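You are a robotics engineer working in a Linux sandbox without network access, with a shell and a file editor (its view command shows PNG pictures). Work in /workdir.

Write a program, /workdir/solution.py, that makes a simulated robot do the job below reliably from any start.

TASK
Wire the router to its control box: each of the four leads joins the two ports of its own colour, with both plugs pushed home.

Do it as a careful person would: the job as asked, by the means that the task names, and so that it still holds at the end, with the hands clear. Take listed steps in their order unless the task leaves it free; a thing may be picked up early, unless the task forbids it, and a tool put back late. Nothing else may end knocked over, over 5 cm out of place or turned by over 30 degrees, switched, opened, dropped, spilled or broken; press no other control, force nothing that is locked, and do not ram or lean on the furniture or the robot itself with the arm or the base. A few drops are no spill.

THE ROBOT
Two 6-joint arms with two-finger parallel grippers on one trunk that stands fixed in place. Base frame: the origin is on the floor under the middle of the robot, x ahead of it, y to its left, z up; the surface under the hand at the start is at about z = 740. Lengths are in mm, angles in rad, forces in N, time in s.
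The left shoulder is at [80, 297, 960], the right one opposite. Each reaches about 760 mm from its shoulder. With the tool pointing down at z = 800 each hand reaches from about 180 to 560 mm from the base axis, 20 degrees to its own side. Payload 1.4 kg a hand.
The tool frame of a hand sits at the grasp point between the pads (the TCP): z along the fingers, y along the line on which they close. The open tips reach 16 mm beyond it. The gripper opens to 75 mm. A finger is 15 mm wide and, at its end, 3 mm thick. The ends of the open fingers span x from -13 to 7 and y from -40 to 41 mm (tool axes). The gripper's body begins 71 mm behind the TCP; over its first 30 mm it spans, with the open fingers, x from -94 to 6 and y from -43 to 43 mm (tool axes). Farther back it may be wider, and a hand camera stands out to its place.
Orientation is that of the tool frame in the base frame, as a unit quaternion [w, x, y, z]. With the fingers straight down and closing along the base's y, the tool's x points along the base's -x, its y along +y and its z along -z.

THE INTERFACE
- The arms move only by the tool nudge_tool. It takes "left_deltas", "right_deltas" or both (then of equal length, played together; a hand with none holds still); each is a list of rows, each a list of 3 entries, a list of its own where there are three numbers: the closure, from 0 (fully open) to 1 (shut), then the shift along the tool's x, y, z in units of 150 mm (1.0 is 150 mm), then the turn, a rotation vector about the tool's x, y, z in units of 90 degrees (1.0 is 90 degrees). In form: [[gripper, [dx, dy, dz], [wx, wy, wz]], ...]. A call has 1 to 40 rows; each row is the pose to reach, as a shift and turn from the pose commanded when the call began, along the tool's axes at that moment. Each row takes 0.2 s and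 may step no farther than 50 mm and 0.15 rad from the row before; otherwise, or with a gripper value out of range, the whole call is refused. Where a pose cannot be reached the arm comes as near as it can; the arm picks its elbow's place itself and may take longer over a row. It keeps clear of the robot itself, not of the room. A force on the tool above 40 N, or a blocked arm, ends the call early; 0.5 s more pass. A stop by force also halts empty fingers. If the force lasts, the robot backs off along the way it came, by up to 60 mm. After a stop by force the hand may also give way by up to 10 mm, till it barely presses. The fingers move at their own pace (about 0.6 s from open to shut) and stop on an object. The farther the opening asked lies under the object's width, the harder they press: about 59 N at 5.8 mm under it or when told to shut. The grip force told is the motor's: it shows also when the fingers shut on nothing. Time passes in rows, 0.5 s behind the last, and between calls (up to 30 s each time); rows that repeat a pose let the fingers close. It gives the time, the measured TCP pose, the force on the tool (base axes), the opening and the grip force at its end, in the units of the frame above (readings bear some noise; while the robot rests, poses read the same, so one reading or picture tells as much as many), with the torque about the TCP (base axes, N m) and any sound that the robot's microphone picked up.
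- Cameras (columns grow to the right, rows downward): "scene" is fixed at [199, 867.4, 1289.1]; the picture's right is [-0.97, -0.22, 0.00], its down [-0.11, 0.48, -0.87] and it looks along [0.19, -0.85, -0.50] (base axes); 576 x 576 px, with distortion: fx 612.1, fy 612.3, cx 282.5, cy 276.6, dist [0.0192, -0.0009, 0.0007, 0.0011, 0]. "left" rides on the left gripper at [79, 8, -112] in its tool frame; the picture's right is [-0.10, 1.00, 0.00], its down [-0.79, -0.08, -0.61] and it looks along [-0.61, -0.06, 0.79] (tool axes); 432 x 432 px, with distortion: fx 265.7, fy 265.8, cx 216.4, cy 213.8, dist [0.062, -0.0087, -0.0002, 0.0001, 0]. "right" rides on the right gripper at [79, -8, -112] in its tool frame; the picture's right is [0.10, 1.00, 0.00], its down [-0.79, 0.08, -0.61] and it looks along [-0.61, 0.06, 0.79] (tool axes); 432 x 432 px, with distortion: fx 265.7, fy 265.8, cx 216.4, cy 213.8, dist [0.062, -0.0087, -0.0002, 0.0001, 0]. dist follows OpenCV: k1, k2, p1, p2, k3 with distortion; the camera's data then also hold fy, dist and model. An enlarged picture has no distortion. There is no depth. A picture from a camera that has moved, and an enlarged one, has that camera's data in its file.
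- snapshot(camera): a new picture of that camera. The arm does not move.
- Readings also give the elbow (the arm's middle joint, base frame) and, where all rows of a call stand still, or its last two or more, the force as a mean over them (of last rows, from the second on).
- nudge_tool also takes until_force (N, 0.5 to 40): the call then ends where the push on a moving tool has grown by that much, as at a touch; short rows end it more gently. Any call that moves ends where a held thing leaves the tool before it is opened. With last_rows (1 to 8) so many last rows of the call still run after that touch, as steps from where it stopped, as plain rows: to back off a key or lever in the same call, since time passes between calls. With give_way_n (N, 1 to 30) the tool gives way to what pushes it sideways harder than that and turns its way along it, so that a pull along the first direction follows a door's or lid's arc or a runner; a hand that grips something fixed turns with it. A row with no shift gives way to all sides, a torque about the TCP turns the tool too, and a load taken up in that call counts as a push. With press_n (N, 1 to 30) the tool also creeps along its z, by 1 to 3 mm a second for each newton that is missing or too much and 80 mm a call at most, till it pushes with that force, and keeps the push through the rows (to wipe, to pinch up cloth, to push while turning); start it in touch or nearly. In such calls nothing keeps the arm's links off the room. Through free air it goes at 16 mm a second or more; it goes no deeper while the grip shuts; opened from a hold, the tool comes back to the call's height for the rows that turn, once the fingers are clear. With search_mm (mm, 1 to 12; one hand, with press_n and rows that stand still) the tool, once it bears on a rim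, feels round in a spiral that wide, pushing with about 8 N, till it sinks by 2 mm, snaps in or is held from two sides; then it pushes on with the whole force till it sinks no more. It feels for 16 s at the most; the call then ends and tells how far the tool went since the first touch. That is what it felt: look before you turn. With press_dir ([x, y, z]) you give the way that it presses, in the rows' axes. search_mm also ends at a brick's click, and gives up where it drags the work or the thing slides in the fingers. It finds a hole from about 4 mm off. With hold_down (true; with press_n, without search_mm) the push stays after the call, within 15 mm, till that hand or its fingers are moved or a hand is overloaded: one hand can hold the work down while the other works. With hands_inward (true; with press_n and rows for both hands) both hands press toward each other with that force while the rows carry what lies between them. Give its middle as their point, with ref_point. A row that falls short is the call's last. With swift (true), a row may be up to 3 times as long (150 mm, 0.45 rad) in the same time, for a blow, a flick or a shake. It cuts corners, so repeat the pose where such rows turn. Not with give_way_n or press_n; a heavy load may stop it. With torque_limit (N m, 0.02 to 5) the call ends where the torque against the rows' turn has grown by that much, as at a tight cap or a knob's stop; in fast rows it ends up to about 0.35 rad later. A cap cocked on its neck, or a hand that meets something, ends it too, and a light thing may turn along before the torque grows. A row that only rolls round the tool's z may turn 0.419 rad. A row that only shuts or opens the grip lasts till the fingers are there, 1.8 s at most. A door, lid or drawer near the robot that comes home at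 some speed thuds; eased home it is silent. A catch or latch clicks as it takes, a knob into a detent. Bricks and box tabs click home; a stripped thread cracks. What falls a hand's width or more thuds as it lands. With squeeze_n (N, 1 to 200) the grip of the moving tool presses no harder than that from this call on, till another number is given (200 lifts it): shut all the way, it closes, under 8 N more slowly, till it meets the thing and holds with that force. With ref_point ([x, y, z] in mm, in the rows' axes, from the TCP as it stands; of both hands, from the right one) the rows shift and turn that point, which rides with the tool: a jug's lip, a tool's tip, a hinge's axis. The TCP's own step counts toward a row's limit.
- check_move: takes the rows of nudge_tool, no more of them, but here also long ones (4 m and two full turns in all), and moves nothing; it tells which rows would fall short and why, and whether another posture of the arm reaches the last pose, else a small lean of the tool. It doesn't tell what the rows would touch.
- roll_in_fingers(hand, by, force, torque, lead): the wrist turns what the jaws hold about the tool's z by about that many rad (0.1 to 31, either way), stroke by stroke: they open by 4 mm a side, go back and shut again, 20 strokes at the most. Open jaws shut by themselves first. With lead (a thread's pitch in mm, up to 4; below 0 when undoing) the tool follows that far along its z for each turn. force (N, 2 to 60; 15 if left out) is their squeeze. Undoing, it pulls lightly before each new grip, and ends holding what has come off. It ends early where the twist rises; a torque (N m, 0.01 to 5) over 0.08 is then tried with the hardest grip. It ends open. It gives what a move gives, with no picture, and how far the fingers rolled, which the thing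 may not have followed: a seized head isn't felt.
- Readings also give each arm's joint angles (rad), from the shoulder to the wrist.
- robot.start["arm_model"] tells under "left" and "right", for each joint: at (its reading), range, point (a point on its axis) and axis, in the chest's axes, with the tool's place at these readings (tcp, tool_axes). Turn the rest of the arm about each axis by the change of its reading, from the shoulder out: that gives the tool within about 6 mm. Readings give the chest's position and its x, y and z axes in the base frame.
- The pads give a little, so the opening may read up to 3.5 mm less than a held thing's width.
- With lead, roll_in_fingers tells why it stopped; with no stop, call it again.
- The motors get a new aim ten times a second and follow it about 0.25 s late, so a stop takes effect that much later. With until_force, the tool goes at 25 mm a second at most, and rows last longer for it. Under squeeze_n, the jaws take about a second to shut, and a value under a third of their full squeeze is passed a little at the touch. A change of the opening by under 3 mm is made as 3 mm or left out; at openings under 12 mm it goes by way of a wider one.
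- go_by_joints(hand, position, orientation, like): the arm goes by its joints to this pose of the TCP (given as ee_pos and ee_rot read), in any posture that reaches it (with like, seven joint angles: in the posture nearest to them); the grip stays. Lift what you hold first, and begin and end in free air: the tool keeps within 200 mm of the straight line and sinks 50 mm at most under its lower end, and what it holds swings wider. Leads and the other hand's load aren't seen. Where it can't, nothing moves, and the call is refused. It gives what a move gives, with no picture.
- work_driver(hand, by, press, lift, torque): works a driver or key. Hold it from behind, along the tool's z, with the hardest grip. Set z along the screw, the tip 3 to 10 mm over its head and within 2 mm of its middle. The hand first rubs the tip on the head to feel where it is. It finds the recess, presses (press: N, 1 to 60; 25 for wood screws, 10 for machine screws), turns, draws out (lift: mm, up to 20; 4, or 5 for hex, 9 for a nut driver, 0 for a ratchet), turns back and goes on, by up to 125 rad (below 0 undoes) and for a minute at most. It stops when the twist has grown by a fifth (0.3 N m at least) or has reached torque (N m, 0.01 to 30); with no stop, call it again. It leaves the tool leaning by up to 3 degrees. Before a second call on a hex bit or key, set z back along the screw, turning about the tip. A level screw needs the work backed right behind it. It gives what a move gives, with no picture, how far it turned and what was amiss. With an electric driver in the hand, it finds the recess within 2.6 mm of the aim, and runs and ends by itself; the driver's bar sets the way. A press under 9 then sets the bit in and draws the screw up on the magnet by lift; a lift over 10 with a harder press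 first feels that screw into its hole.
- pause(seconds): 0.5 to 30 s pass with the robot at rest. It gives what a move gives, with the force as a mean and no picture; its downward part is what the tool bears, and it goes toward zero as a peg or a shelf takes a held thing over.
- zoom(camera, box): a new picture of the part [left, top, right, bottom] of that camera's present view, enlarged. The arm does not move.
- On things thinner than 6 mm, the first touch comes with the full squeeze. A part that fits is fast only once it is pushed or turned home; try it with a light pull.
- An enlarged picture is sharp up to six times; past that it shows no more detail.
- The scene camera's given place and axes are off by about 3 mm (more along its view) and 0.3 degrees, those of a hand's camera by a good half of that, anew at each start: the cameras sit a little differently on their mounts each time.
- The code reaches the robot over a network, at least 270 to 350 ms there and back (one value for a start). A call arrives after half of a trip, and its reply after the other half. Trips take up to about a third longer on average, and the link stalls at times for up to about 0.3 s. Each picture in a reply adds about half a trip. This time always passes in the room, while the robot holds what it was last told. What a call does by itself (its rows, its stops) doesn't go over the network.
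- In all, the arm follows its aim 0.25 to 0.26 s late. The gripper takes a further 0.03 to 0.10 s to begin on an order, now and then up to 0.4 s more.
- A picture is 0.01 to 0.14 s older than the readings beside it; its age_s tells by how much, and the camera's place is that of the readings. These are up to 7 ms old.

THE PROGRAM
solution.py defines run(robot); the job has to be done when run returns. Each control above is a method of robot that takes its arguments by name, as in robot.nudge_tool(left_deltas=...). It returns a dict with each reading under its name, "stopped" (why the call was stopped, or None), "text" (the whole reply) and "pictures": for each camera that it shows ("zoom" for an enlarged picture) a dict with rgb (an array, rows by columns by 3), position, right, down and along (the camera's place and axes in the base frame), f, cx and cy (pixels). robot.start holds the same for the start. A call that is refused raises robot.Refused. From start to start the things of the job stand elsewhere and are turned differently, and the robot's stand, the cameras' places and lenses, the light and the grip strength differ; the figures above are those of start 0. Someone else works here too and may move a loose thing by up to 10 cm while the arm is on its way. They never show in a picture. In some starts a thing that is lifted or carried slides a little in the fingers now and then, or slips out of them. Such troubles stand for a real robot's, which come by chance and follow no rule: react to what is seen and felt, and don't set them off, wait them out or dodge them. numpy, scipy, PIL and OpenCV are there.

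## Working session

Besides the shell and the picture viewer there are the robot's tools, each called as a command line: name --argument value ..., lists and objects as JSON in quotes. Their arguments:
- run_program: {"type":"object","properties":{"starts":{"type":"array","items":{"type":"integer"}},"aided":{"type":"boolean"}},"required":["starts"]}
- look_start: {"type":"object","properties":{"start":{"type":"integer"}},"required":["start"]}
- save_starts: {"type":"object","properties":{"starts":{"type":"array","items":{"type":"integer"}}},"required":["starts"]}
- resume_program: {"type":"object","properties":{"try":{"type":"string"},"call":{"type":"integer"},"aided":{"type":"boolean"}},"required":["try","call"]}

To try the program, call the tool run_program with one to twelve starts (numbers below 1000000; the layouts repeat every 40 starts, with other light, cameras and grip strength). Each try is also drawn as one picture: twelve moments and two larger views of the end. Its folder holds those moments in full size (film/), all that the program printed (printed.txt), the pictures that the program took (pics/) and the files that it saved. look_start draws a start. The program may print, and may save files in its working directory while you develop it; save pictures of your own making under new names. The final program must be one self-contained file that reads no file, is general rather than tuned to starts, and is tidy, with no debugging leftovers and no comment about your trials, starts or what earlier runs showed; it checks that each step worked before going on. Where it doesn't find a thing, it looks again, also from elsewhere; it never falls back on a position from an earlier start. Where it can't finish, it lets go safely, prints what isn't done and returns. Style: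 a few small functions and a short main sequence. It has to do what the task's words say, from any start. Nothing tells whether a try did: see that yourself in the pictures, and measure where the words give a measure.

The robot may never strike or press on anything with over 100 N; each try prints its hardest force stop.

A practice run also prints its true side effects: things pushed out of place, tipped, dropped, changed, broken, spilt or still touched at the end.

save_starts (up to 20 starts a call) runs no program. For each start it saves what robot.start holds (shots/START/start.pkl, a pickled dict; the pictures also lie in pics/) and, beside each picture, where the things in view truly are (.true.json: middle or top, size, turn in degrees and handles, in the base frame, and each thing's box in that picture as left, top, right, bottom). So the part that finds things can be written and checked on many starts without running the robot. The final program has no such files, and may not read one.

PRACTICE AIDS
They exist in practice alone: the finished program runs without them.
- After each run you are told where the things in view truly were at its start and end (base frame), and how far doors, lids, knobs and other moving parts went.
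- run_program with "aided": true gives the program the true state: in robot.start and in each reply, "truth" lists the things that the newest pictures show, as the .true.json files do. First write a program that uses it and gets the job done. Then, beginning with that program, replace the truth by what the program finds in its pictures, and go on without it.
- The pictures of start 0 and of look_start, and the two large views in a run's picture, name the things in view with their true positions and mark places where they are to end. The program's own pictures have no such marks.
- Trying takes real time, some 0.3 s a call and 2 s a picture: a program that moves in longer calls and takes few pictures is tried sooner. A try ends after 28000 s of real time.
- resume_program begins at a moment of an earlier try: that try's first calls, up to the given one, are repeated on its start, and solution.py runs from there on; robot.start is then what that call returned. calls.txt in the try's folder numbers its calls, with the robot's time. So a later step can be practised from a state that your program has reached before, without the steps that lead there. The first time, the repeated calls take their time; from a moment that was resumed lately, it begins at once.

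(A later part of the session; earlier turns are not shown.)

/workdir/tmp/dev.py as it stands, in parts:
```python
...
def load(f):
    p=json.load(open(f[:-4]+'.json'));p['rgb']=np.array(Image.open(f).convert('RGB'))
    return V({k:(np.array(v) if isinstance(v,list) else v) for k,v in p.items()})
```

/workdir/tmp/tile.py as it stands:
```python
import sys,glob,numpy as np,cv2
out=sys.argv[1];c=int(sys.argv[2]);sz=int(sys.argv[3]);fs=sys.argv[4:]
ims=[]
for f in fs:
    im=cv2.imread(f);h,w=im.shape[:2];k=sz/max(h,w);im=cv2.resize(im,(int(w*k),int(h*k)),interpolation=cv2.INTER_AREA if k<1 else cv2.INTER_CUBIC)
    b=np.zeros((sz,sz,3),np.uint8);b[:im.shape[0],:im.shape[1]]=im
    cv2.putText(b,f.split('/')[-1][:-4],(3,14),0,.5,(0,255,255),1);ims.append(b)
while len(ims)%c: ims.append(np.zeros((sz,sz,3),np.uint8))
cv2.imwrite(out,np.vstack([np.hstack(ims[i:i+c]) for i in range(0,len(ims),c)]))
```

run_program --starts '[3000,3001,3003,3006,3007,3009,3012,3013,3015,3016,3017,3018]'

```text
start 3000: the program ran to its end; ended at 793 s after 475 calls; force stops 0; side effects: none; picture: runs/035_start3000/film.png
truly, at the start (base frame, mm): yellow lead middle [353.0, 66.0, 744.0]; yellow plug middle [346.0, 326.0, 748.0], turned 3.0 degrees; yellow plug middle [347.0, -193.0, 748.0], turned 178.0 degrees; red lead middle [365.0, 166.0, 744.0]; red plug middle [347.0, 423.0, 748.0], turned 2.0 degrees; red plug middle [372.0, -92.0, 748.0], turned 178.0 degrees; green lead middle [412.0, 136.0, 743.0]; green plug middle [412.0, 398.0, 748.0], turned 0.0 degrees; green plug middle [414.0, -126.0, 748.0], turned -180.0 degrees; blue lead middle [488.0, 168.0, 743.0]; blue plug middle [494.0, 429.0, 748.0], turned -1.0 degrees; blue plug middle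 [484.0, -93.0, 748.0], turned 179.0 degrees; short divider middle [480.0, -229.0, 789.0], turned 0.0 degrees; short divider middle [480.0, -275.0, 789.0], turned 0.0 degrees; side slat middle [460.0, -330.0, 763.0], turned 0.0 degrees; side slat middle [460.0, -368.0, 763.0], turned 0.0 degrees
truly, at the end (base frame, mm): yellow lead middle [443.0, 115.0, 776.0]; yellow plug middle [523.0, 323.0, 785.0], turned -89.0 degrees; yellow plug middle [523.0, -89.0, 785.0], turned -90.0 degrees; red lead middle [397.0, 163.0, 760.0]; red plug middle [523.0, 277.0, 785.0], turned -90.0 degrees; red plug middle [523.0, 49.0, 785.0], turned -90.0 degrees; green lead middle [404.0, 95.0, 759.0]; green plug middle [525.0, 231.0, 785.0], turned -90.0 degrees; green plug middle [525.0, -43.0, 785.0], turned -90.0 degrees; blue lead middle [429.0, 185.0, 758.0]; blue plug middle [524.0, 369.0, 785.0], turned -90.0 degrees; blue plug middle [524.0, 3.0, 785.0], turned -90.0 degrees; handle bar middle [362.0, -590.0, 749.0], turned -90.0 degrees; side slat middle [460.0, -406.0, 763.0], turned 0.0 degrees; side slat middle [460.0, -368.0, 763.0], turned 0.0 degrees; side slat middle [460.0, -330.0, 763.0], turned 0.0 degrees
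All eight plugs are home.

start 3001: the program ran to its end; ended at 788 s after 467 calls; force stops 0; side effects: none; picture: runs/035_start3001/film.png
truly, at the start (base frame, mm): yellow lead middle [290.0, 98.0, 743.0]; yellow plug middle [291.0, 357.0, 748.0], turned 0.0 degrees; yellow plug middle [290.0, -162.0, 748.0], turned 180.0 degrees; red lead middle [328.0, 78.0, 743.0]; red plug middle [335.0, 338.0, 748.0], turned -1.0 degrees; red plug middle [323.0, -181.0, 748.0], turned 179.0 degrees; green lead middle [391.0, 171.0, 743.0]; green plug middle [407.0, 432.0, 748.0], turned -3.0 degrees; green plug middle [377.0, -91.0, 748.0], turned 177.0 degrees; blue lead middle [454.0, 119.0, 743.0]; blue plug middle [462.0, 380.0, 748.0], turned -1.0 degrees; blue plug middle [449.0, -143.0, 748.0], turned 179.0 degrees; short divider middle [430.0, -229.0, 789.0], turned 0.0 degrees; short divider middle [430.0, -275.0, 789.0], turned 0.0 degrees; side slat middle [410.0, -330.0, 763.0], turned 0.0 degrees; side slat middle [410.0, -368.0, 763.0], turned 0.0 degrees
truly, at the end (base frame, mm): yellow lead middle [393.0, 116.0, 776.0]; yellow plug middle [473.0, 323.0, 785.0], turned -89.0 degrees; yellow plug middle [473.0, -89.0, 785.0], turned -91.0 degrees; red lead middle [347.0, 162.0, 759.0]; red plug middle [473.0, 277.0, 785.0], turned -90.0 degrees; red plug middle [473.0, 49.0, 785.0], turned -90.0 degrees; green lead middle [354.0, 93.0, 758.0]; green plug middle [475.0, 231.0, 785.0], turned -90.0 degrees; green plug middle [475.0, -43.0, 785.0], turned -90.0 degrees; blue lead middle [379.0, 185.0, 758.0]; blue plug middle [474.0, 369.0, 785.0], turned -90.0 degrees; blue plug middle [474.0, 3.0, 785.0], turned -90.0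 degrees; side slat middle [410.0, -406.0, 763.0], turned 0.0 degrees; handle bar middle [312.0, -590.0, 749.0], turned -90.0 degrees; side slat middle [410.0, -368.0, 763.0], turned 0.0 degrees; side slat middle [410.0, -330.0, 763.0], turned 0.0 degrees
All eight plugs are home.

start 3003: the program ran to its end; ended at 1826 s after 1046 calls; force stops 0; side effects: none; picture: runs/035_start3003/film.png
truly, at the start (base frame, mm): yellow lead middle [371.0, 83.0, 744.0]; yellow plug middle [319.0, 334.0, 748.0], turned 18.0 degrees; yellow plug middle [372.0, -173.0, 748.0], turned -179.0 degrees; red lead middle [377.0, 242.0, 744.0]; red plug middle [365.0, 501.0, 748.0], turned -1.0 degrees; red plug middle [445.0, 0.0, 751.0], turned -146.0 degrees; green lead middle [442.0, 191.0, 743.0]; green plug middle [451.0, 453.0, 748.0], turned -2.0 degrees; green plug middle [435.0, -71.0, 748.0], turned 178.0 degrees; blue lead middle [517.0, 130.0, 743.0]; blue plug middle [505.0, 391.0, 748.0], turned 3.0 degrees; blue plug middle [531.0, -131.0, 748.0], turned -177.0 degrees; side slat middle [460.0, -356.0, 763.0], turned 0.0 degrees; side slat middle [460.0, -318.0, 763.0], turned 0.0 degrees; side slat middle [460.0, -280.0, 763.0], turned 0.0 degrees; handle bar middle [362.0, -540.0, 749.0], turned -90.0 degrees
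truly, at the end (base frame, mm): yellow lead middle [362.0, 110.0, 741.0]; yellow plug middle [269.0, 250.0, 618.0], turned 136.0 degrees; yellow plug middle [523.0, -39.0, 785.0], turned -90.0 degrees; red lead middle [394.0, 211.0, 761.0]; red plug middle [523.0, 327.0, 785.0], turned -90.0 degrees; red plug middle [523.0, 99.0, 785.0], turned -90.0 degrees; green lead middle [405.0, 147.0, 759.0]; green plug middle [525.0, 281.0, 785.0], turned -90.0 degrees; green plug middle [525.0, 7.0, 785.0], turned -90.0 degrees; blue lead middle [429.0, 234.0, 758.0]; blue plug middle [524.0, 419.0, 785.0], turned -90.0 degrees; blue plug middle [524.0, 53.0, 785.0], turned -90.0 degrees; handle bar middle [362.0, -540.0, 749.0], turned -90.0 degrees; side slat middle [460.0, -356.0, 763.0], turned 0.0 degrees; side slat middle [460.0, -318.0, 763.0], turned 0.0 degrees; side slat middle [460.0, -280.0, 763.0], turned 0.0 degrees
Not done: yellow plug at the left box

start 3006: the program ran to its end; ended at 791 s after 455 calls; force stops 0; side effects: none; picture: runs/035_start3006/film.png
truly, at the start (base frame, mm): yellow lead middle [289.0, 141.0, 743.0]; yellow plug middle [288.0, 401.0, 748.0], turned 0.0 degrees; yellow plug middle [290.0, -118.0, 748.0], turned -180.0 degrees; red lead middle [335.0, 113.0, 743.0]; red plug middle [328.0, 373.0, 748.0], turned 1.0 degrees; red plug middle [342.0, -146.0, 748.0], turned -179.0 degrees; green lead middle [378.0, 33.0, 743.0]; green plug middle [372.0, 295.0, 748.0], turned 2.0 degrees; green plug middle [386.0, -229.0, 748.0], turned -178.0 degrees; blue lead middle [441.0, 57.0, 743.0]; blue plug middle [436.0, 318.0, 748.0], turned 1.0 degrees; blue plug middle [449.0, -205.0, 748.0], turned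 -179.0 degrees; short divider middle [430.0, -279.0, 789.0], turned 0.0 degrees; short divider middle [430.0, -325.0, 789.0], turned 0.0 degrees; side slat middle [410.0, -380.0, 763.0], turned 0.0 degrees; side slat middle [410.0, -418.0, 763.0], turned 0.0 degrees
truly, at the end (base frame, mm): yellow lead middle [394.0, 65.0, 772.0]; yellow plug middle [473.0, 273.0, 785.0], turned -89.0 degrees; yellow plug middle [473.0, -139.0, 785.0], turned -90.0 degrees; red lead middle [347.0, 114.0, 761.0]; red plug middle [473.0, 227.0, 785.0], turned -90.0 degrees; red plug middle [473.0, -1.0, 785.0], turned -90.0 degrees; green lead middle [355.0, 43.0, 757.0]; green plug middle [475.0, 181.0, 785.0], turned -90.0 degrees; green plug middle [475.0, -93.0, 785.0], turned -90.0 degrees; blue lead middle [379.0, 136.0, 758.0]; blue plug middle [474.0, 319.0, 785.0], turned -90.0 degrees; blue plug middle [474.0, -47.0, 785.0], turned -90.0 degrees; side slat middle [410.0, -456.0, 763.0], turned 0.0 degrees; side slat middle [410.0, -418.0, 763.0], turned 0.0 degrees; side slat middle [410.0, -380.0, 763.0], turned 0.0 degrees; short divider middle [430.0, -325.0, 789.0], turned 0.0 degrees
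All eight plugs are home.

start 3007: the program ran to its end; ended at 819 s after 464 calls; force stops 0; side effects: none; picture: runs/035_start3007/film.png
truly, at the start (base frame, mm): yellow lead middle [302.0, 120.0, 743.0]; yellow plug middle [281.0, 379.0, 748.0], turned 5.0 degrees; yellow plug middle [323.0, -138.0, 748.0], turned -175.0 degrees; red lead middle [330.0, 205.0, 743.0]; red plug middle [308.0, 464.0, 748.0], turned 5.0 degrees; red plug middle [354.0, -54.0, 748.0], turned -175.0 degrees; green lead middle [398.0, 158.0, 743.0]; green plug middle [402.0, 420.0, 748.0], turned -1.0 degrees; green plug middle [396.0, -104.0, 748.0], turned 179.0 degrees; blue lead middle [452.0, 240.0, 743.0]; blue plug middle [461.0, 501.0, 748.0], turned -2.0 degrees; blue plug middle [445.0, -21.0, 748.0], turned 178.0 degrees; short divider middle [430.0, -179.0, 789.0], turned 0.0 degrees; short divider middle [430.0, -225.0, 789.0], turned 0.0 degrees; side slat middle [410.0, -280.0, 763.0], turned 0.0 degrees; side slat middle [410.0, -318.0, 763.0], turned 0.0 degrees
truly, at the end (base frame, mm): yellow lead middle [393.0, 165.0, 776.0]; yellow plug middle [473.0, 373.0, 785.0], turned -89.0 degrees; yellow plug middle [473.0, -39.0, 785.0], turned -91.0 degrees; red lead middle [347.0, 212.0, 759.0]; red plug middle [473.0, 327.0, 785.0], turned -90.0 degrees; red plug middle [473.0, 99.0, 785.0], turned -90.0 degrees; green lead middle [355.0, 146.0, 759.0]; green plug middle [475.0, 281.0, 785.0], turned -90.0 degrees; green plug middle [475.0, 7.0, 785.0], turned -90.0 degrees; blue lead middle [379.0, 235.0, 758.0]; blue plug middle [475.0, 419.0, 785.0], turned -90.0 degrees; blue plug middle [474.0, 53.0, 785.0], turned -90.0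 degrees; handle bar middle [312.0, -540.0, 749.0], turned -90.0 degrees; side slat middle [410.0, -356.0, 763.0], turned 0.0 degrees; side slat middle [410.0, -318.0, 763.0], turned 0.0 degrees; caddy floor middle [465.0, -540.0, 749.0], turned -90.0 degrees
All eight plugs are home.

start 3009: the program ran to its end; ended at 754 s after 453 calls; force stops 0; side effects: none; picture: runs/035_start3009/film.png
truly, at the start (base frame, mm): yellow lead middle [353.0, 89.0, 743.0]; yellow plug middle [355.0, 349.0, 748.0], turned 0.0 degrees; yellow plug middle [351.0, -170.0, 748.0], turned 180.0 degrees; red lead middle [396.0, 95.0, 744.0]; red plug middle [397.0, 354.0, 748.0], turned -2.0 degrees; red plug middle [397.0, -163.0, 748.0], turned -176.0 degrees; green lead middle [404.0, -9.0, 744.0]; green plug middle [436.0, 248.0, 748.0], turned -9.0 degrees; green plug middle [358.0, -265.0, 748.0], turned 162.0 degrees; blue lead middle [497.0, 43.0, 743.0]; blue plug middle [483.0, 304.0, 748.0], turned 3.0 degrees; blue plug middle [513.0, -218.0, 748.0], turned -177.0 degrees; side slat middle [460.0, -468.0, 763.0], turned 0.0 degrees; side slat middle [460.0, -430.0, 763.0], turned 0.0 degrees; side slat middle [460.0, -506.0, 763.0], turned 0.0 degrees; short divider middle [480.0, -375.0, 789.0], turned 0.0 degrees
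truly, at the end (base frame, mm): yellow lead middle [443.0, 16.0, 763.0]; yellow plug middle [523.0, 223.0, 785.0], turned -89.0 degrees; yellow plug middle [523.0, -189.0, 785.0], turned -90.0 degrees; red lead middle [403.0, 89.0, 764.0]; red plug middle [523.0, 177.0, 785.0], turned -160.0 degrees; red plug middle [523.0, -51.0, 785.0], turned -90.0 degrees; green lead middle [429.0, 8.0, 766.0]; green plug middle [525.0, 131.0, 785.0], turned -90.0 degrees; green plug middle [525.0, -143.0, 785.0], turned -90.0 degrees; blue lead middle [434.0, 87.0, 757.0]; blue plug middle [524.0, 269.0, 785.0], turned -90.0 degrees; blue plug middle [524.0, -97.0, 785.0], turned -90.0 degrees; side slat middle [460.0, -468.0, 763.0], turned 0.0 degrees; side slat middle [460.0, -506.0, 763.0], turned 0.0 degrees; side slat middle [460.0, -430.0, 763.0], turned 0.0 degrees; short divider middle [480.0, -375.0, 789.0], turned 0.0 degrees
All eight plugs are home.

start 3012: the program ran to its end; ended at 880 s after 496 calls; force stops 0; side effects: none; picture: runs/035_start3012/film.png
truly, at the start (base frame, mm): yellow lead middle [297.0, 108.0, 743.0]; yellow plug middle [311.0, 367.0, 748.0], turned -3.0 degrees; yellow plug middle [282.0, -151.0, 748.0], turned 177.0 degrees; red lead middle [352.0, 141.0, 744.0]; red plug middle [351.0, 401.0, 748.0], turned 0.0 degrees; red plug middle [377.0, -114.0, 748.0], turned -162.0 degrees; green lead middle [366.0, 70.0, 743.0]; green plug middle [394.0, 330.0, 748.0], turned -6.0 degrees; green plug middle [344.0, -190.0, 748.0], turned -178.0 degrees; blue lead middle [446.0, 64.0, 743.0]; blue plug middle [433.0, 325.0, 748.0], turned 3.0 degrees; blue plug middle [460.0, -197.0, 748.0], turned -177.0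 degrees; short divider middle [430.0, -279.0, 789.0], turned 0.0 degrees; short divider middle [430.0, -325.0, 789.0], turned 0.0 degrees; side slat middle [410.0, -380.0, 763.0], turned 0.0 degrees
truly, at the end (base frame, mm): yellow lead middle [389.0, 67.0, 769.0]; yellow plug middle [473.0, 272.0, 785.0], turned -88.0 degrees; yellow plug middle [473.0, -138.0, 785.0], turned -91.0 degrees; red lead middle [368.0, 106.0, 764.0]; red plug middle [473.0, 227.0, 785.0], turned -93.0 degrees; red plug middle [473.0, -1.0, 785.0], turned -90.0 degrees; green lead middle [369.0, 21.0, 758.0]; green plug middle [475.0, 181.0, 785.0], turned -90.0 degrees; green plug middle [475.0, -93.0, 785.0], turned -90.0 degrees; blue lead middle [380.0, 135.0, 757.0]; blue plug middle [474.0, 319.0, 785.0], turned -90.0 degrees; blue plug middle [474.0, -47.0, 785.0], turned -90.0 degrees; side slat middle [410.0, -456.0, 763.0], turned 0.0 degrees; side slat middle [410.0, -418.0, 763.0], turned 0.0 degrees; side slat middle [410.0, -380.0, 763.0], turned 0.0 degrees; short divider middle [430.0, -325.0, 789.0], turned 0.0 degrees
All eight plugs are home.

start 3013: the program ran to its end; ended at 740 s after 443 calls; force stops 0; side effects: none; picture: runs/035_start3013/film.png
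truly, at the start (base frame, mm): yellow lead middle [314.0, 28.0, 744.0]; yellow plug middle [290.0, 279.0, 749.0], turned 25.0 degrees; yellow plug middle [298.0, -231.0, 748.0], turned 177.0 degrees; red lead middle [337.0, 142.0, 745.0]; red plug middle [322.0, 399.0, 748.0], turned 9.0 degrees; red plug middle [336.0, -115.0, 748.0], turned -179.0 degrees; green lead middle [384.0, 62.0, 743.0]; green plug middle [381.0, 324.0, 748.0], turned 1.0 degrees; green plug middle [387.0, -200.0, 748.0], turned -179.0 degrees; blue lead middle [424.0, 117.0, 743.0]; blue plug middle [421.0, 378.0, 748.0], turned 1.0 degrees; blue plug middle [430.0, -145.0, 748.0], turned -179.0 degrees; short divider middle [430.0, -279.0, 789.0], turned 0.0 degrees; short divider middle [430.0, -325.0, 789.0], turned 0.0 degrees; side slat middle [410.0, -380.0, 763.0], turned 0.0 degrees; side slat middle [410.0, -418.0, 763.0], turned 0.0 degrees
truly, at the end (base frame, mm): yellow lead middle [390.0, 66.0, 770.0]; yellow plug middle [473.0, 273.0, 785.0], turned -89.0 degrees; yellow plug middle [473.0, -138.0, 785.0], turned -92.0 degrees; red lead middle [353.0, 127.0, 760.0]; red plug middle [473.0, 227.0, 785.0], turned -90.0 degrees; red plug middle [473.0, -1.0, 785.0], turned -90.0 degrees; green lead middle [376.0, 28.0, 763.0]; green plug middle [475.0, 181.0, 785.0], turned -90.0 degrees; green plug middle [475.0, -93.0, 785.0], turned -90.0 degrees; blue lead middle [380.0, 135.0, 757.0]; blue plug middle [474.0, 319.0, 785.0], turned -90.0 degrees; blue plug middle [474.0, -47.0, 785.0], turned -90.0 degrees; side slat middle [410.0, -456.0, 763.0], turned 0.0 degrees; side slat middle [410.0, -418.0, 763.0], turned 0.0 degrees; side slat middle [410.0, -380.0, 763.0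], turned 0.0 degrees; short divider middle [430.0, -325.0, 789.0], turned 0.0 degrees
All eight plugs are home.

start 3015: the program ran to its end; ended at 1091 s after 634 calls; force stops 0; side effects: none; picture: runs/035_start3015/film.png
truly, at the start (base frame, mm): yellow lead middle [343.0, 30.0, 743.0]; yellow plug middle [350.0, 289.0, 748.0], turned -2.0 degrees; yellow plug middle [336.0, -230.0, 748.0], turned 178.0 degrees; red lead middle [395.0, 81.0, 743.0]; red plug middle [394.0, 341.0, 748.0], turned 0.0 degrees; red plug middle [396.0, -178.0, 748.0], turned -178.0 degrees; green lead middle [455.0, 39.0, 744.0]; green plug middle [458.0, 300.0, 748.0], turned -2.0 degrees; green plug middle [449.0, -222.0, 748.0], turned 172.0 degrees; blue lead middle [451.0, -15.0, 743.0]; blue plug middle [500.0, 240.0, 748.0], turned -11.0 degrees; blue plug middle [401.0, -270.0, 748.0], turned 172.0 degrees; short divider middle [480.0, -329.0, 789.0], turned 0.0 degrees; short divider middle [480.0, -375.0, 789.0], turned 0.0 degrees; side slat middle [460.0, -430.0, 763.0], turned 0.0 degrees; side slat middle [460.0, -468.0, 763.0], turned 0.0 degrees
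truly, at the end (base frame, mm): yellow lead middle [445.0, 15.0, 773.0]; yellow plug middle [523.0, 222.0, 785.0], turned -88.0 degrees; yellow plug middle [523.0, -189.0, 785.0], turned -91.0 degrees; red lead middle [399.0, 72.0, 758.0]; red plug middle [523.0, 177.0, 785.0], turned -90.0 degrees; red plug middle [523.0, -51.0, 785.0], turned -90.0 degrees; green lead middle [412.0, 7.0, 760.0]; green plug middle [525.0, 131.0, 785.0], turned -90.0 degrees; green plug middle [525.0, -143.0, 785.0], turned -90.0 degrees; blue lead middle [430.0, 73.0, 756.0]; blue plug middle [524.0, 269.0, 785.0], turned -89.0 degrees; blue plug middle [524.0, -97.0, 785.0], turned -90.0 degrees; side slat middle [460.0, -468.0, 763.0], turned 0.0 degrees; side slat middle [460.0, -506.0, 763.0], turned 0.0 degrees; side slat middle [460.0, -430.0, 763.0], turned 0.0 degrees; short divider middle [480.0, -375.0, 789.0], turned 0.0 degrees
All eight plugs are home.

start 3016: the program ran to its end; ended at 817 s after 460 calls; force stops 0; side effects: none; picture: runs/035_start3016/film.png
truly, at the start (base frame, mm): yellow lead middle [292.0, 42.0, 743.0]; yellow plug middle [294.0, 302.0, 748.0], turned -1.0 degrees; yellow plug middle [289.0, -217.0, 748.0], turned 179.0 degrees; red lead middle [325.0, 129.0, 743.0]; red plug middle [328.0, 388.0, 748.0], turned -1.0 degrees; red plug middle [323.0, -131.0, 748.0], turned 179.0 degrees; green lead middle [353.0, 41.0, 743.0]; green plug middle [368.0, 303.0, 748.0], turned -3.0 degrees; green plug middle [339.0, -221.0, 748.0], turned 177.0 degrees; blue lead middle [448.0, 118.0, 743.0]; blue plug middle [437.0, 379.0, 748.0], turned 3.0 degrees; blue plug middle [461.0, -144.0, 748.0], turned -177.0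 degrees; short divider middle [430.0, -279.0, 789.0], turned 0.0 degrees; short divider middle [430.0, -325.0, 789.0], turned 0.0 degrees; side slat middle [410.0, -380.0, 763.0], turned 0.0 degrees
truly, at the end (base frame, mm): yellow lead middle [393.0, 65.0, 775.0]; yellow plug middle [473.0, 273.0, 785.0], turned -89.0 degrees; yellow plug middle [473.0, -139.0, 785.0], turned -90.0 degrees; red lead middle [347.0, 113.0, 759.0]; red plug middle [473.0, 227.0, 785.0], turned -90.0 degrees; red plug middle [473.0, -1.0, 785.0], turned -90.0 degrees; green lead middle [354.0, 47.0, 759.0]; green plug middle [475.0, 181.0, 785.0], turned -90.0 degrees; green plug middle [475.0, -93.0, 785.0], turned -91.0 degrees; blue lead middle [379.0, 135.0, 758.0]; blue plug middle [474.0, 319.0, 785.0], turned -89.0 degrees; blue plug middle [474.0, -47.0, 785.0], turned -91.0 degrees; side slat middle [410.0, -456.0, 763.0], turned 0.0 degrees; side slat middle [410.0, -418.0, 763.0], turned 0.0 degrees; side slat middle [410.0, -380.0, 763.0], turned 0.0 degrees; short divider middle [430.0, -325.0, 789.0], turned 0.0 degrees
All eight plugs are home.

start 3017: the program ran to its end; ended at 768 s after 436 calls; force stops 0; side effects: none; picture: runs/035_start3017/film.png
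truly, at the start (base frame, mm): yellow lead middle [340.0, 192.0, 743.0]; yellow plug middle [329.0, 451.0, 748.0], turned 2.0 degrees; yellow plug middle [351.0, -68.0, 748.0], turned -178.0 degrees; red lead middle [387.0, 202.0, 743.0]; red plug middle [373.0, 461.0, 748.0], turned 3.0 degrees; red plug middle [401.0, -58.0, 748.0], turned -177.0 degrees; green lead middle [433.0, 221.0, 743.0]; green plug middle [428.0, 483.0, 748.0], turned 1.0 degrees; green plug middle [439.0, -41.0, 748.0], turned -179.0 degrees; blue lead middle [487.0, 150.0, 743.0]; blue plug middle [478.0, 411.0, 748.0], turned 2.0 degrees; blue plug middle [499.0, -112.0, 748.0], turned -178.0 degrees; short divider middle [480.0, -179.0, 789.0], turned 0.0 degrees; short divider middle [480.0, -225.0, 789.0], turned 0.0 degrees; side slat middle [460.0, -280.0, 763.0], turned 0.0 degrees; side slat middle [460.0, -318.0, 763.0], turned 0.0 degrees
truly, at the end (base frame, mm): yellow lead middle [443.0, 165.0, 776.0]; yellow plug middle [523.0, 373.0, 785.0], turned -89.0 degrees; yellow plug middle [523.0, -39.0, 785.0], turned -91.0 degrees; red lead middle [397.0, 216.0, 760.0]; red plug middle [523.0, 327.0, 785.0], turned -90.0 degrees; red plug middle [523.0, 99.0, 785.0], turned -90.0 degrees; green lead middle [405.0, 148.0, 759.0]; green plug middle [525.0, 281.0, 785.0], turned -90.0 degrees; green plug middle [525.0, 7.0, 785.0], turned -90.0 degrees; blue lead middle [429.0, 235.0, 759.0]; blue plug middle [524.0, 419.0, 785.0], turned -90.0 degrees; blue plug middle [524.0, 53.0, 785.0], turned -91.0 degrees; handle bar middle [362.0, -540.0, 749.0], turned -90.0 degrees; side slat middle [460.0, -356.0, 763.0], turned 0.0 degrees; side slat middle [460.0, -318.0, 763.0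], turned 0.0 degrees; side slat middle [460.0, -280.0, 763.0], turned 0.0 degrees
All eight plugs are home.

start 3018: the program ran to its end; ended at 874 s after 506 calls; force stops 0; side effects: none; picture: runs/035_start3018/film.png
truly, at the start (base frame, mm): yellow lead middle [280.0, 88.0, 743.0]; yellow plug middle [281.0, 348.0, 748.0], turned 0.0 degrees; yellow plug middle [280.0, -172.0, 748.0], turned 180.0 degrees; red lead middle [350.0, 178.0, 743.0]; red plug middle [346.0, 438.0, 748.0], turned 1.0 degrees; red plug middle [354.0, -81.0, 748.0], turned -179.0 degrees; green lead middle [397.0, 199.0, 743.0]; green plug middle [388.0, 461.0, 748.0], turned 2.0 degrees; green plug middle [407.0, -62.0, 748.0], turned -178.0 degrees; blue lead middle [461.0, 244.0, 743.0]; blue plug middle [468.0, 505.0, 748.0], turned -1.0 degrees; blue plug middle [457.0, -17.0, 748.0], turned 179.0 degrees; short divider middle [430.0, -179.0, 789.0], turned 0.0 degrees; short divider middle [430.0, -225.0, 789.0], turned 0.0 degrees; side slat middle [410.0, -280.0, 763.0], turned 0.0 degrees; side slat middle [410.0, -318.0, 763.0], turned 0.0 degrees
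truly, at the end (base frame, mm): yellow lead middle [394.0, 166.0, 776.0]; yellow plug middle [473.0, 373.0, 785.0], turned -90.0 degrees; yellow plug middle [473.0, -39.0, 785.0], turned -90.0 degrees; red lead middle [347.0, 210.0, 759.0]; red plug middle [473.0, 327.0, 785.0], turned -90.0 degrees; red plug middle [473.0, 99.0, 785.0], turned -90.0 degrees; green lead middle [355.0, 148.0, 759.0]; green plug middle [475.0, 281.0, 785.0], turned -90.0 degrees; green plug middle [475.0, 7.0, 785.0], turned -90.0 degrees; blue lead middle [379.0, 234.0, 758.0]; blue plug middle [474.0, 419.0, 785.0], turned -90.0 degrees; blue plug middle [474.0, 53.0, 785.0], turned -90.0 degrees; handle bar middle [312.0, -540.0, 749.0], turned -90.0 degrees; side slat middle [410.0, -356.0, 763.0], turned 0.0 degrees; side slat middle [410.0, -318.0, 763.0], turned 0.0 degrees; caddy floor middle [465.0, -540.0, 749.0], turned -90.0 degrees
All eight plugs are home.
```

```bash
cd /workdir; for d in runs/035_*; do echo "== $d"; grep -E "box:|^order" $d/log.txt | uniq -c | cut -c1-120; done; grep -E "=====|box:|put down|^costs|plug yellow|^way" runs/035_start3003/log.txt | head -90 | cut -c1-150
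```

```text
== runs/035_start3000
      1 order ['bl', 'br', 'gl', 'gr', 'rl', 'rr', 'yl', 'yr']
== runs/035_start3001
      1 order ['bl', 'br', 'gl', 'gr', 'rl', 'rr', 'yl', 'yr']
      1 blue plug, left box: the plug needs a better place for a firm grasp
== runs/035_start3003
      1 order ['bl', 'br', 'gl', 'rr', 'gr', 'rl', 'yl', 'yr']
      1 blue plug, left box: the plug needs a better place for a firm grasp
      5 yellow plug, left box: the plug is not where it was seen
     15 yellow plug, left box: no loose plug was seen
== runs/035_start3006
      1 order ['gl', 'bl', 'br', 'gr', 'rl', 'rr', 'yl', 'yr']
      1 yellow plug, right box: the plug needs a better place for a firm grasp
== runs/035_start3007
      1 order ['gl', 'bl', 'br', 'gr', 'rl', 'rr', 'yl', 'yr']
      1 blue plug, left box: the plug does not lie flat between the fingers
== runs/035_start3009
      1 order ['gl', 'bl', 'br', 'gr', 'rl', 'rr', 'yl', 'yr']
== runs/035_start3012
      1 order ['gl', 'bl', 'br', 'gr', 'rl', 'rr', 'yl', 'yr']
      1 blue plug, right box: the fingers do not get down beside the plug
      1 yellow plug, right box: the plug needs a better place for a firm grasp
== runs/035_start3013
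      1 order ['gl', 'bl', 'br', 'gr', 'rl', 'rr', 'yl', 'yr']
== runs/035_start3015
      1 order ['bl', 'br', 'gl', 'gr', 'rl', 'rr', 'yl', 'yr']
      1 blue plug, right box: the fingers did not shut on the plug
      1 blue plug, right box: the fingers do not get down beside the plug
      1 blue plug, right box: the fingers did not shut on the plug
      1 blue plug, right box: no loose plug was seen
      1 blue plug, right box: the fingers did not shut on the plug
      1 red plug, right box: the plug needs a better place for a firm grasp
== runs/035_start3016
      1 order ['gl', 'bl', 'br', 'gr', 'rl', 'rr', 'yl', 'yr']
      1 yellow plug, right box: the plug needs a better place for a firm grasp
== runs/035_start3017
      1 order ['bl', 'br', 'gl', 'gr', 'rl', 'rr', 'yl', 'yr']
== runs/035_start3018
      1 order ['bl', 'br', 'gl', 'gr', 'rl', 'rr', 'yl', 'yr']
      1 blue plug, left box: the plug needs a better place for a firm grasp
===== blue left 7
costs {'left': 27, 'right': 'x'}
way 27.0 (0.0 2.2 2.6 | -11.0 0.0 0.0) 30 False
121s l put down (475.4 410.9 748.0 | 0.0 0.0 92.0) F [-1.  1.  3.] w 16.8  
blue plug, left box: the plug needs a better place for a firm grasp
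===== blue left 7
costs {'left': 1, 'right': 'x'}
way 1.0 (0.0 0.0 0.3 | 0.0 0.0 0.0) 33 True
===== blue right 7
costs {'left': 1, 'right': 43}
way 1.0 (0.0 0.0 0.3 | 0.0 0.0 0.0) 33 True
===== green left 7
costs {'left': 8, 'right': 'x'}
way 8.0 (0.0 2.2 0.3 | 0.0 0.0 0.0) 26 True
===== red right 7
costs {'left': 1, 'right': 56}
way 6.0 (0.0 0.0 0.3 | 0.0 0.0 0.0) 31 True
===== green right 7
costs {'left': 11, 'right': 9}
way 9.0 (-0.1 2.1 0.3 | 0.0 0.0 7.5) 34 True
===== red left 7
costs {'left': 1, 'right': 'x'}
way 1.0 (0.0 0.0 0.3 | 0.0 0.0 0.0) 31 True
===== yellow left 7
[130] plug yellow 0.27 (248.6 312.3 729.2 | -1.6 -3.9 141.8)
[132] plug yellow 0.57 (252.8 320.7 729.7 | -0.1 -0.9 130.2)
costs {'left': 39, 'right': 89}
[133] plug yellow 0.14 (260.4 285.3 720.9 | 7.5 9.2 143.8)
yellow plug, left box: the plug is not where it was seen
===== yellow left 7
[135] plug yellow 0.5 (252.2 311.7 720.7 | -4.5 -3.1 140.2)
costs {'left': 53, 'right': 89}
[136] plug yellow 0.24 (265.4 280.4 731.3 | -2.7 0.3 157.8)
yellow plug, left box: the plug is not where it was seen
===== yellow left 10
[138] plug yellow 0.0 (253.1 311.8 718.3 | -4.6 -2.2 139.9)
[140] plug yellow 0.55 (253.1 320.4 727.5 | 2.8 -0.5 130.5)
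costs {'left': 49, 'right': 89}
[141] plug yellow 0.38 (266.9 292.5 714.6 | -1.9 11.3 135.3)
yellow plug, left box: the plug is not where it was seen
===== yellow left 4
[143] plug yellow 0.42 (251.0 312.2 722.7 | -4.7 -3.5 140.3)
[145] plug yellow 0.55 (252.6 319.4 726.8 | 2.7 -0.7 130.5)
costs {'left': 59, 'right': 89}
[146] plug yellow 0.24 (256.1 285.9 722.0 | -1.8 0.4 164.3)
yellow plug, left box: the plug is not where it was seen
===== yellow left 13
[148] plug yellow 0.18 (283.2 285.6 720.9 | 6.4 -0.6 -41.6)
[150] plug yellow 0.58 (252.8 319.8 727.7 | 3.2 -0.5 130.6)
costs {'left': 59, 'right': 89}
[151] plug yellow 0.11 (261.8 290.1 715.9 | 5.8 10.3 138.7)
yellow plug, left box: the plug is not where it was seen
===== yellow right 7
[153] plug yellow 1.0 (365.2 -186.9 748.6 | 0.1 -0.3 -89.9)
costs {'left': 11, 'right': 16}
[154] plug yellow 1.0 (366.8 -194.7 752.7 | -0.8 -4.0 -90.4)
way 1.0 (0.0 0.0 0.3 | 0.0 0.0 0.0) 31 True
[155] plug yellow 0.94 (368.1 -192.1 753.9 | -1.7 -3.8 -90.4)
[156] plug yellow 0.84 (371.9 -189.6 753.7 | -1.6 -2.9 -89.9)
===== yellow left 7
[175] plug yellow 0.16 (250.8 252.6 747.4 | 0.4 -0.1 147.9)
[177] plug yellow 0.13 (261.4 258.5 751.6 | -4.0 -0.3 -46.7)
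[179] plug yellow 0.13 (256.9 238.7 746.8 | -3.9 0.1 158.1)
[181] plug yellow 0.09 (279.2 230.0 743.0 | 0.4 0.2 34.1)
[184] plug yellow 0.1 (250.7 229.0 745.3 | -1.0 -0.4 -178.1)
yellow plug, left box: no loose plug was seen
===== yellow left 7
[186] plug yellow 0.15 (250.2 253.8 747.5 | 0.9 0.0 147.9)
[188] plug yellow 0.13 (259.9 259.8 751.0 | 3.6 0.1 130.0)
[190] plug yellow 0.13 (256.5 238.5 745.7 | -0.5 0.3 158.6)
[192] plug yellow 0.1 (280.9 230.4 741.9 | 4.1 2.6 33.5)
[195] plug yellow 0.0 (227.1 240.0 739.0 | 0.0 -0.2 176.9)
yellow plug, left box: no loose plug was seen
===== yellow left 10
[197] plug yellow 0.18 (250.1 253.0 750.5 | 3.0 0.2 147.4)
[199] plug yellow 0.0 (218.2 302.5 738.2 | 0.5 -0.4 139.4)
[201] plug yellow 0.0 (237.1 257.4 737.4 | -0.1 -0.3 153.7)
[203] plug yellow 0.06 (280.0 231.2 742.0 | 0.1 0.9 33.7)
[206] plug yellow 0.08 (229.6 246.6 745.2 | 0.2 -0.3 166.9)
[207] plug yellow 0.1 (484.6 -54.6 752.0 | 0.0 -0.1 174.1)
yellow plug, left box: no loose plug was seen
===== yellow left 4
[209] plug yellow 0.18 (250.7 253.5 747.7 | 3.6 -0.2 147.6)
[211] plug yellow 0.13 (260.1 259.9 752.8 | -4.7 -0.4 -46.4)
[213] plug yellow 0.11 (257.3 238.2 746.4 | -0.3 0.4 157.6)
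[215] plug yellow 0.08 (278.8 230.6 743.9 | -1.2 0.2 35.0)
[218] plug yellow 0.08 (255.4 239.0 748.2 | 0.0 -0.0 159.6)
yellow plug, left box: no loose plug was seen
===== yellow left 13
[220] plug yellow 0.17 (250.4 253.7 747.0 | 0.5 -0.1 147.9)
```

View /workdir/runs/035_start3003/film.png

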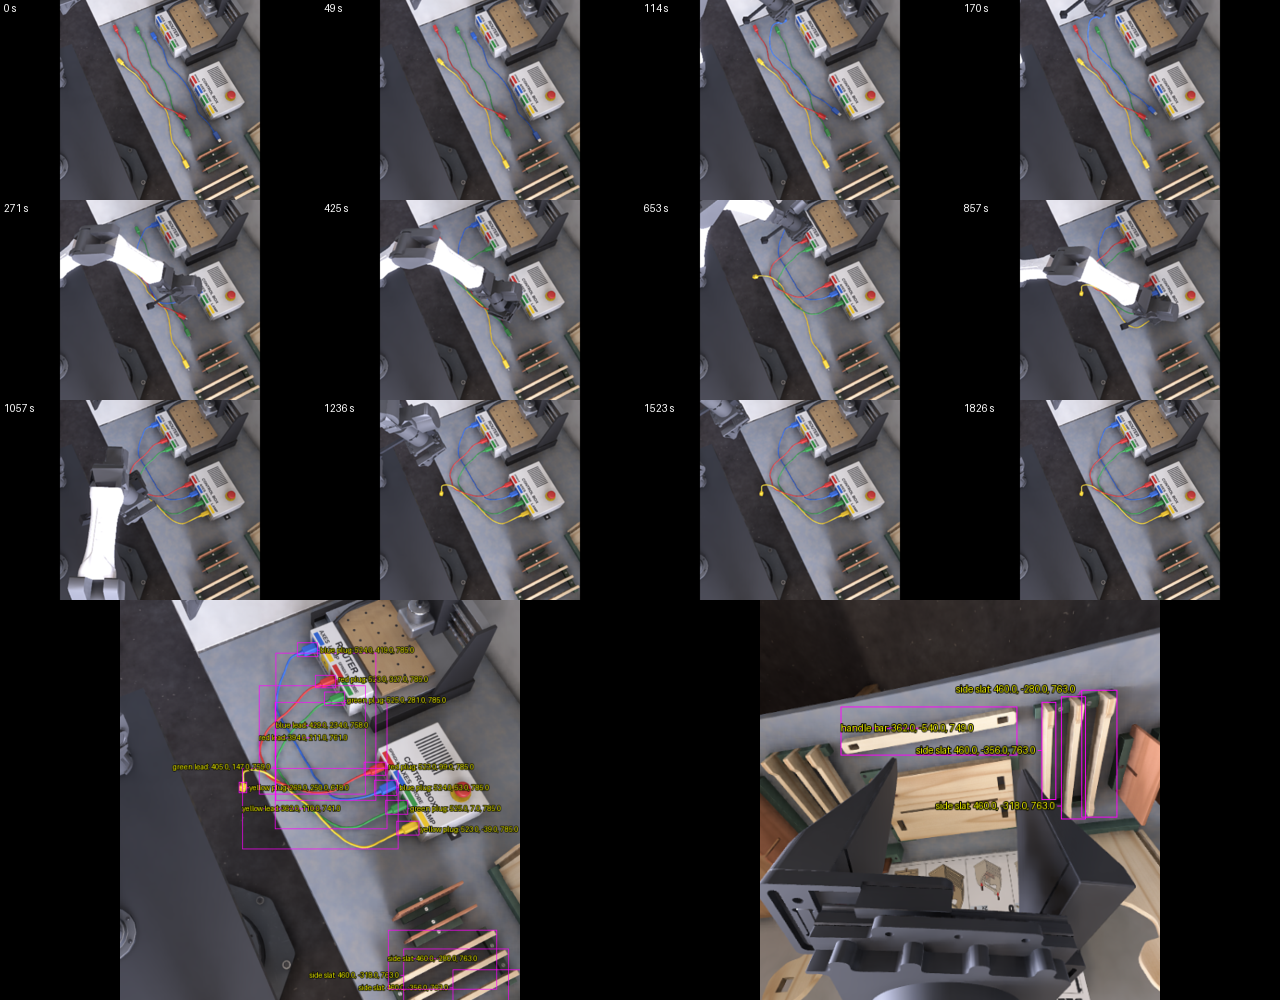

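```bash
cd /workdir && cat > tmp/surv.py <<'EOF'
import glob,os,json,sys
d,side,a,b=sys.argv[1],sys.argv[2],int(sys.argv[3]),int(sys.argv[4])
fs=sorted(glob.glob(d+'/pics/*_*t.png'),key=lambda f:int(os.path.basename(f).split('_')[0]))
out=[f for f in fs if json.load(open(f[:-4]+'.json'))['position'][2]>1020 and (side=='both' or side in os.path.basename(f))]
open('tmp/list.txt','w').write(' '.join(out[a:b]))
EOF
python3 tmp/surv.py runs/035_start3003 both 5 17; python3 tmp/tile.py tmp/t.png 4 400 $(cat tmp/list.txt)
```

```text
(no output)
```

View /workdir/tmp/t.png

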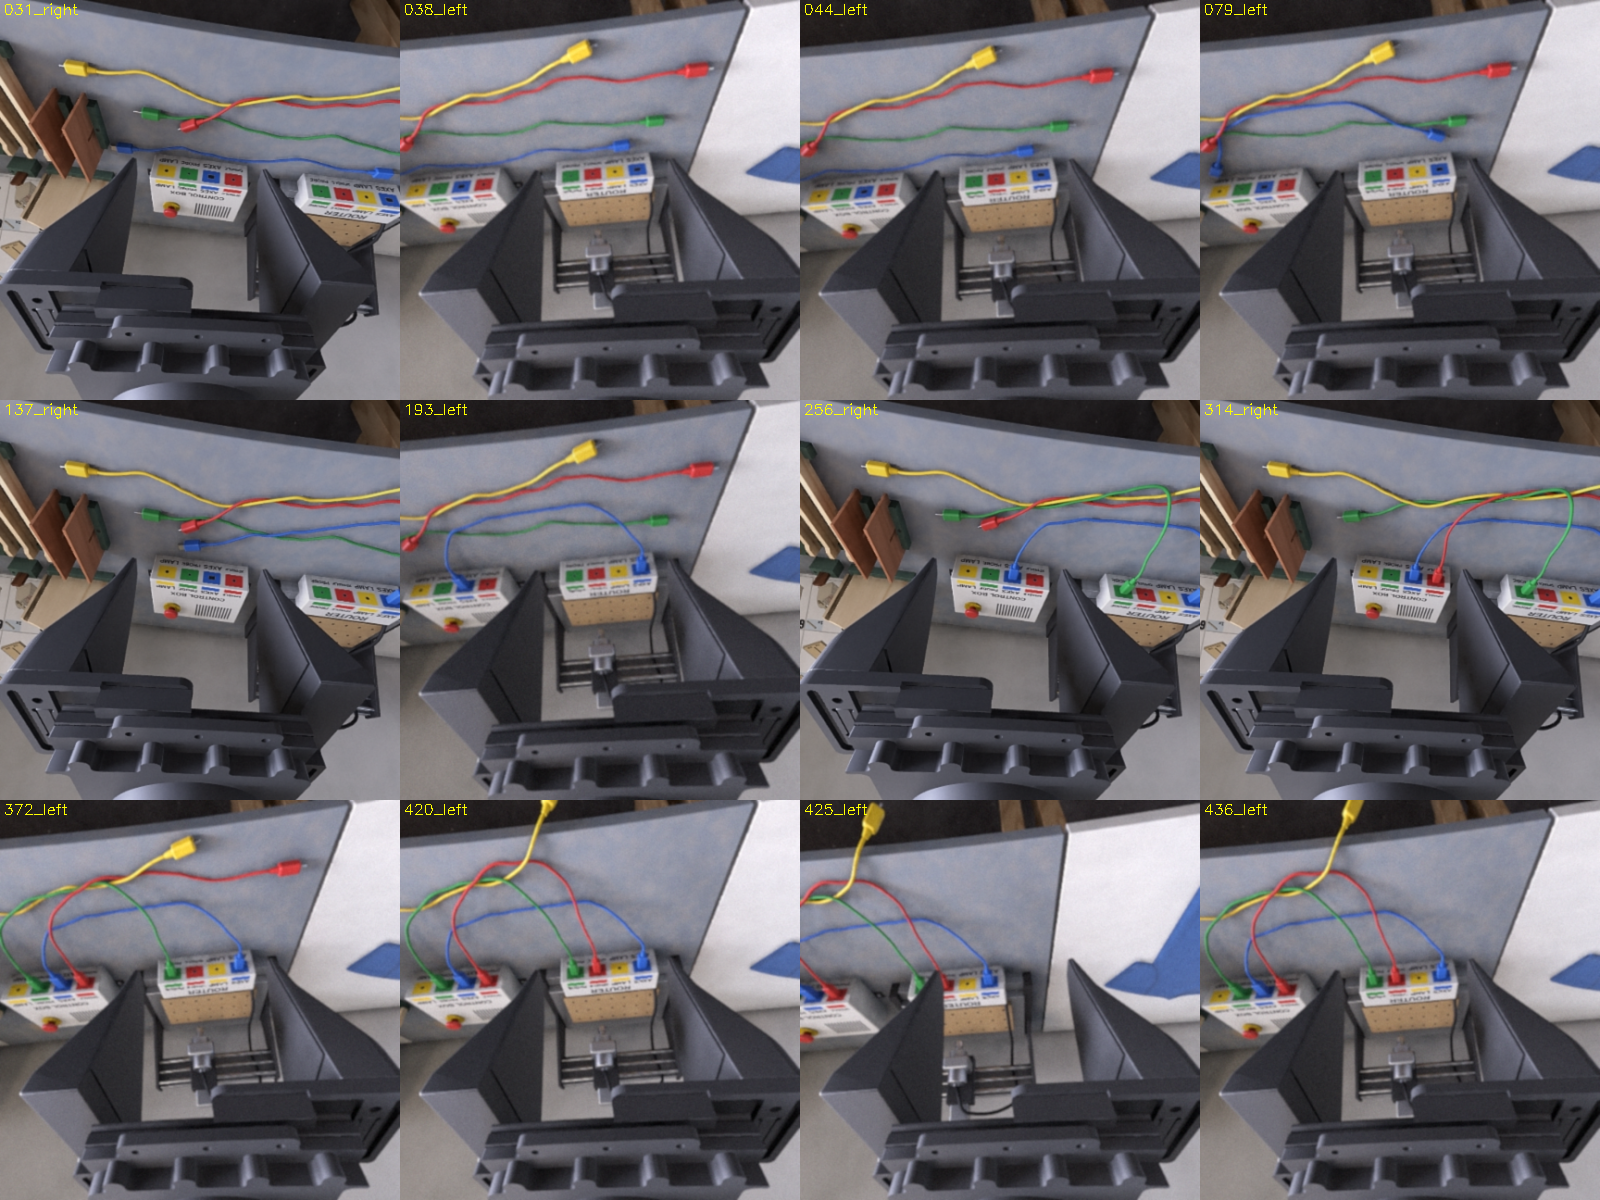

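```bash
cd /workdir && awk '/===== blue right/{f=1} /===== green left/{f=0} f' runs/035_start3015/log.txt | grep -v "panel red" | cut -c1-130 | head -75; python3 tmp/surv.py runs/035_start3015 right 2 10; cat tmp/list.txt
```

```text
===== blue right 7
[27] plug blue 0.67 (419.0 -183.6 746.8 | -1.4 1.0 -88.5)
costs {'left': 56, 'right': 16}
[28] plug blue 0.73 (401.7 -186.5 743.3 | -3.6 0.9 -90.9)
way 99.0 (-1.2 9.4 1.6 | -20.5 8.2 21.0) 37 False
[29] plug blue 0.7 (405.0 -181.9 750.0 | -5.1 0.5 -91.6)
[30] plug blue 0.7 (406.2 -181.2 750.7 | -5.0 0.3 -91.4)
167s r down 17 [-2.2  1.6 -0.6  0.9  0.2  0.8] F [-9. -5.  1.] w 37.1  
168s r down 9 [ 1.9  1.4 -0.   1.4  0.5  0.3] F [-10.  -4.   1.] w 37.1  
170s r down 0 [ 0.6 -1.6 -1.7  1.3  0.4  0.7] F [-10.  -4.   3.] w 36.8  
175s r shut  F [1. 2. 6.] w 2.8  
blue plug, right box: the fingers did not shut on the plug
===== blue right 7
[32] plug blue 0.63 (415.7 -187.4 746.6 | -1.0 0.8 -87.5)
costs {'left': 56, 'right': 9}
[33] plug blue 0.61 (397.7 -191.7 743.2 | 1.0 1.4 -89.4)
way 105.0 (-0.1 2.1 2.7 | -10.9 1.4 7.4) 37 False
[34] plug blue 0.6 (401.1 -187.4 745.4 | -4.3 0.8 -90.3)
[35] plug blue 0.59 (402.9 -187.3 747.9 | -3.9 1.1 -90.5)
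208s r down 17 [ 0.6  1.3 -0.6  1.1  0.2  0.6] F [-8. -4.  0.] w 37.1  
210s r down 9 [0.7 0.2 0.4 1.9 0.5 0.9] F [-7. -4.  2.] w 37.1  
211s r down 0 [ 0.9 -0.2 -5.7  1.9  0.5  0.9] F [-7. -4.  4.] w 37.1  
214s r blocked [ 1.1 -0.6 -4.8  2.1  0.8  0.9] F [-8. -3.  9.] w 37.1  
blue plug, right box: the fingers do not get down beside the plug
===== blue right 10
[37] plug blue 0.64 (414.8 -187.0 747.3 | -0.0 0.8 -87.9)
costs {'left': 56, 'right': 16}
[38] plug blue 0.67 (398.1 -190.4 743.4 | -4.0 0.5 -89.7)
way 111.0 (-3.3 9.0 0.6 | -17.8 13.2 35.4) 50 False
[39] plug blue 0.73 (401.3 -185.7 748.3 | -3.5 1.1 -90.0)
[40] plug blue 0.68 (402.2 -184.6 747.7 | -4.5 0.3 -89.9)
249s r down 17 [ 0.6 -0.1 -0.5 -1.7 -1.2 -0.2] F [ 0. -1.  3.] w 50.0  
250s r down 9 [ 0.3  2.4  0.9 -0.7 -0.8 -0.3] F [ 0. -0.  2.] w 50.0  
252s r down 0 [-0.7  2.7  0.  -0.3 -0.5 -0.3] F [ 0. -0.  3.] w 50.0  
257s r shut  F [ 1. -0.  6.] w 2.8  
blue plug, right box: the fingers did not shut on the plug
===== blue right 4
[42] plug blue 0.39 (413.1 -206.1 747.5 | -0.1 0.5 -91.9)
[43] plug blue 0.16 (412.9 141.6 732.7 | 0.3 0.7 -87.3)
[45] plug blue 0.29 (410.6 -201.4 746.2 | -1.4 0.9 -91.4)
[46] plug blue 0.1 (395.9 -103.2 742.4 | 0.0 0.1 -72.7)
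[48] plug blue 0.32 (440.3 -222.5 725.6 | 1.8 -1.3 -87.2)
[49] plug blue 0.16 (413.8 128.6 735.9 | 0.6 0.0 -89.2)
[50] blue 0.41 -0.5; panel blue 0.97 (537.4 213.6 785.0 | -0.0 -0.1 3.7)
[51] blue 0.44 -0.5; panel blue 0.7 (543.2 218.7 785.0 | 0.0 -0.0 3.9)
[52] blue 0.43 -0.3; panel blue 0.8 (530.7 212.7 785.0 | 0.0 -0.2 3.8)
[53] plug blue 0.13 (424.5 -159.6 743.0 | -1.9 -1.0 109.5)
blue plug, right box: no loose plug was seen
===== blue right 13
[55] plug blue 0.38 (413.2 -206.5 746.5 | -0.4 0.6 -91.8)
[56] plug blue 0.0 (404.6 153.8 750.6 | 0.1 -0.1 -106.2)
[58] plug blue 0.26 (412.6 -201.5 744.9 | -0.1 5.3 -88.0)
[59] plug blue 0.0 (408.4 101.4 745.6 | 0.1 0.3 93.9)
[61] plug blue 0.5 (415.3 -209.3 748.1 | -1.5 -0.2 -92.5)
costs {'left': 71, 'right': 16}
[62] plug blue 0.72 (394.9 -209.6 742.7 | -4.3 -0.7 -93.9)
way 119.0 (-1.2 9.4 1.6 | -20.5 8.2 21.0) 37 False
[63] plug blue 0.76 (399.3 -204.6 750.1 | -5.2 -0.4 -94.5)
[64] plug blue 0.69 (400.2 -203.3 750.2 | -5.4 -0.2 -94.3)
366s r down 17 [-0.3  0.9 -0.5  0.   0.1  0.3] F [-8. -3.  2.] w 37.1  
368s r down 9 [0.2 0.7 0.6 0.4 0.3 0.3] F [-8. -4.  2.] w 37.1  
369s r down 0 [ 0.4  0.3 -3.7  0.5  0.4  0.2] F [-8. -4.  3.] w 37.1  
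374s r shut  F [-2. -1.  7.] w 2.4  
blue plug, right box: the fingers did not shut on the plug
===== blue right 7
987s l SYNC moved [ 1.3  1.7  2.2 -0.2  0.8 -0.2] [  3.5  16.6 -19.6  15.3  16.9  -3.3] F [-6. -4. -4.] w 27.6  
[192] plug blue 0.96 (406.3 -211.6 746.5 | 2.0 0.3 -90.1)
costs {'left': 64, 'right': 9}
[193] plug blue 1.0 (387.6 -213.7 743.1 | -3.8 0.9 -91.9)
way 9.0 (-0.1 2.1 0.3 | 0.0 0.0 7.5) 36 True
[194] plug blue 0.98 (392.2 -210.4 743.8 | -4.9 0.1 -92.2)
[195] plug blue 0.93 (393.8 -208.8 744.5 | -5.0 0.5 -91.9)
1011s r down 17 [ 0.9 -1.  -1.8 -0.5  0.1  0.2] F [-3. -4.  2.] w 35.3  
1012s r down 9 [-0.1  1.2  0.8  0.5  0.4  0.4] F [-4. -3.  3.] w 35.3  
1014s r down 0 [ 0.4 -0.1 -0.3  0.5  0.4  0.4] F [-4. -2.  2.] w 35.3  
runs/035_start3015/pics/021_right.png runs/035_start3015/pics/101_right.png runs/035_start3015/pics/129_right.png runs/035_start3015/pics/152_right.png runs/035_start3015/pics/178_right.png runs/035_start3015/pics/185_right.png runs/035_start3015/pics/191_right.png runs/035_start3015/pics/216_right.png
```

```bash
cd /workdir/runs/035_start3015 && python3 ../../tmp/tile.py ../../tmp/t.png 5 320 pics/101_right.png d027.jpg d028.jpg d030.jpg d033.jpg d038.jpg pics/178_right.png d042.jpg d062.jpg pics/216_right.png
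```

```text
(no output)
```

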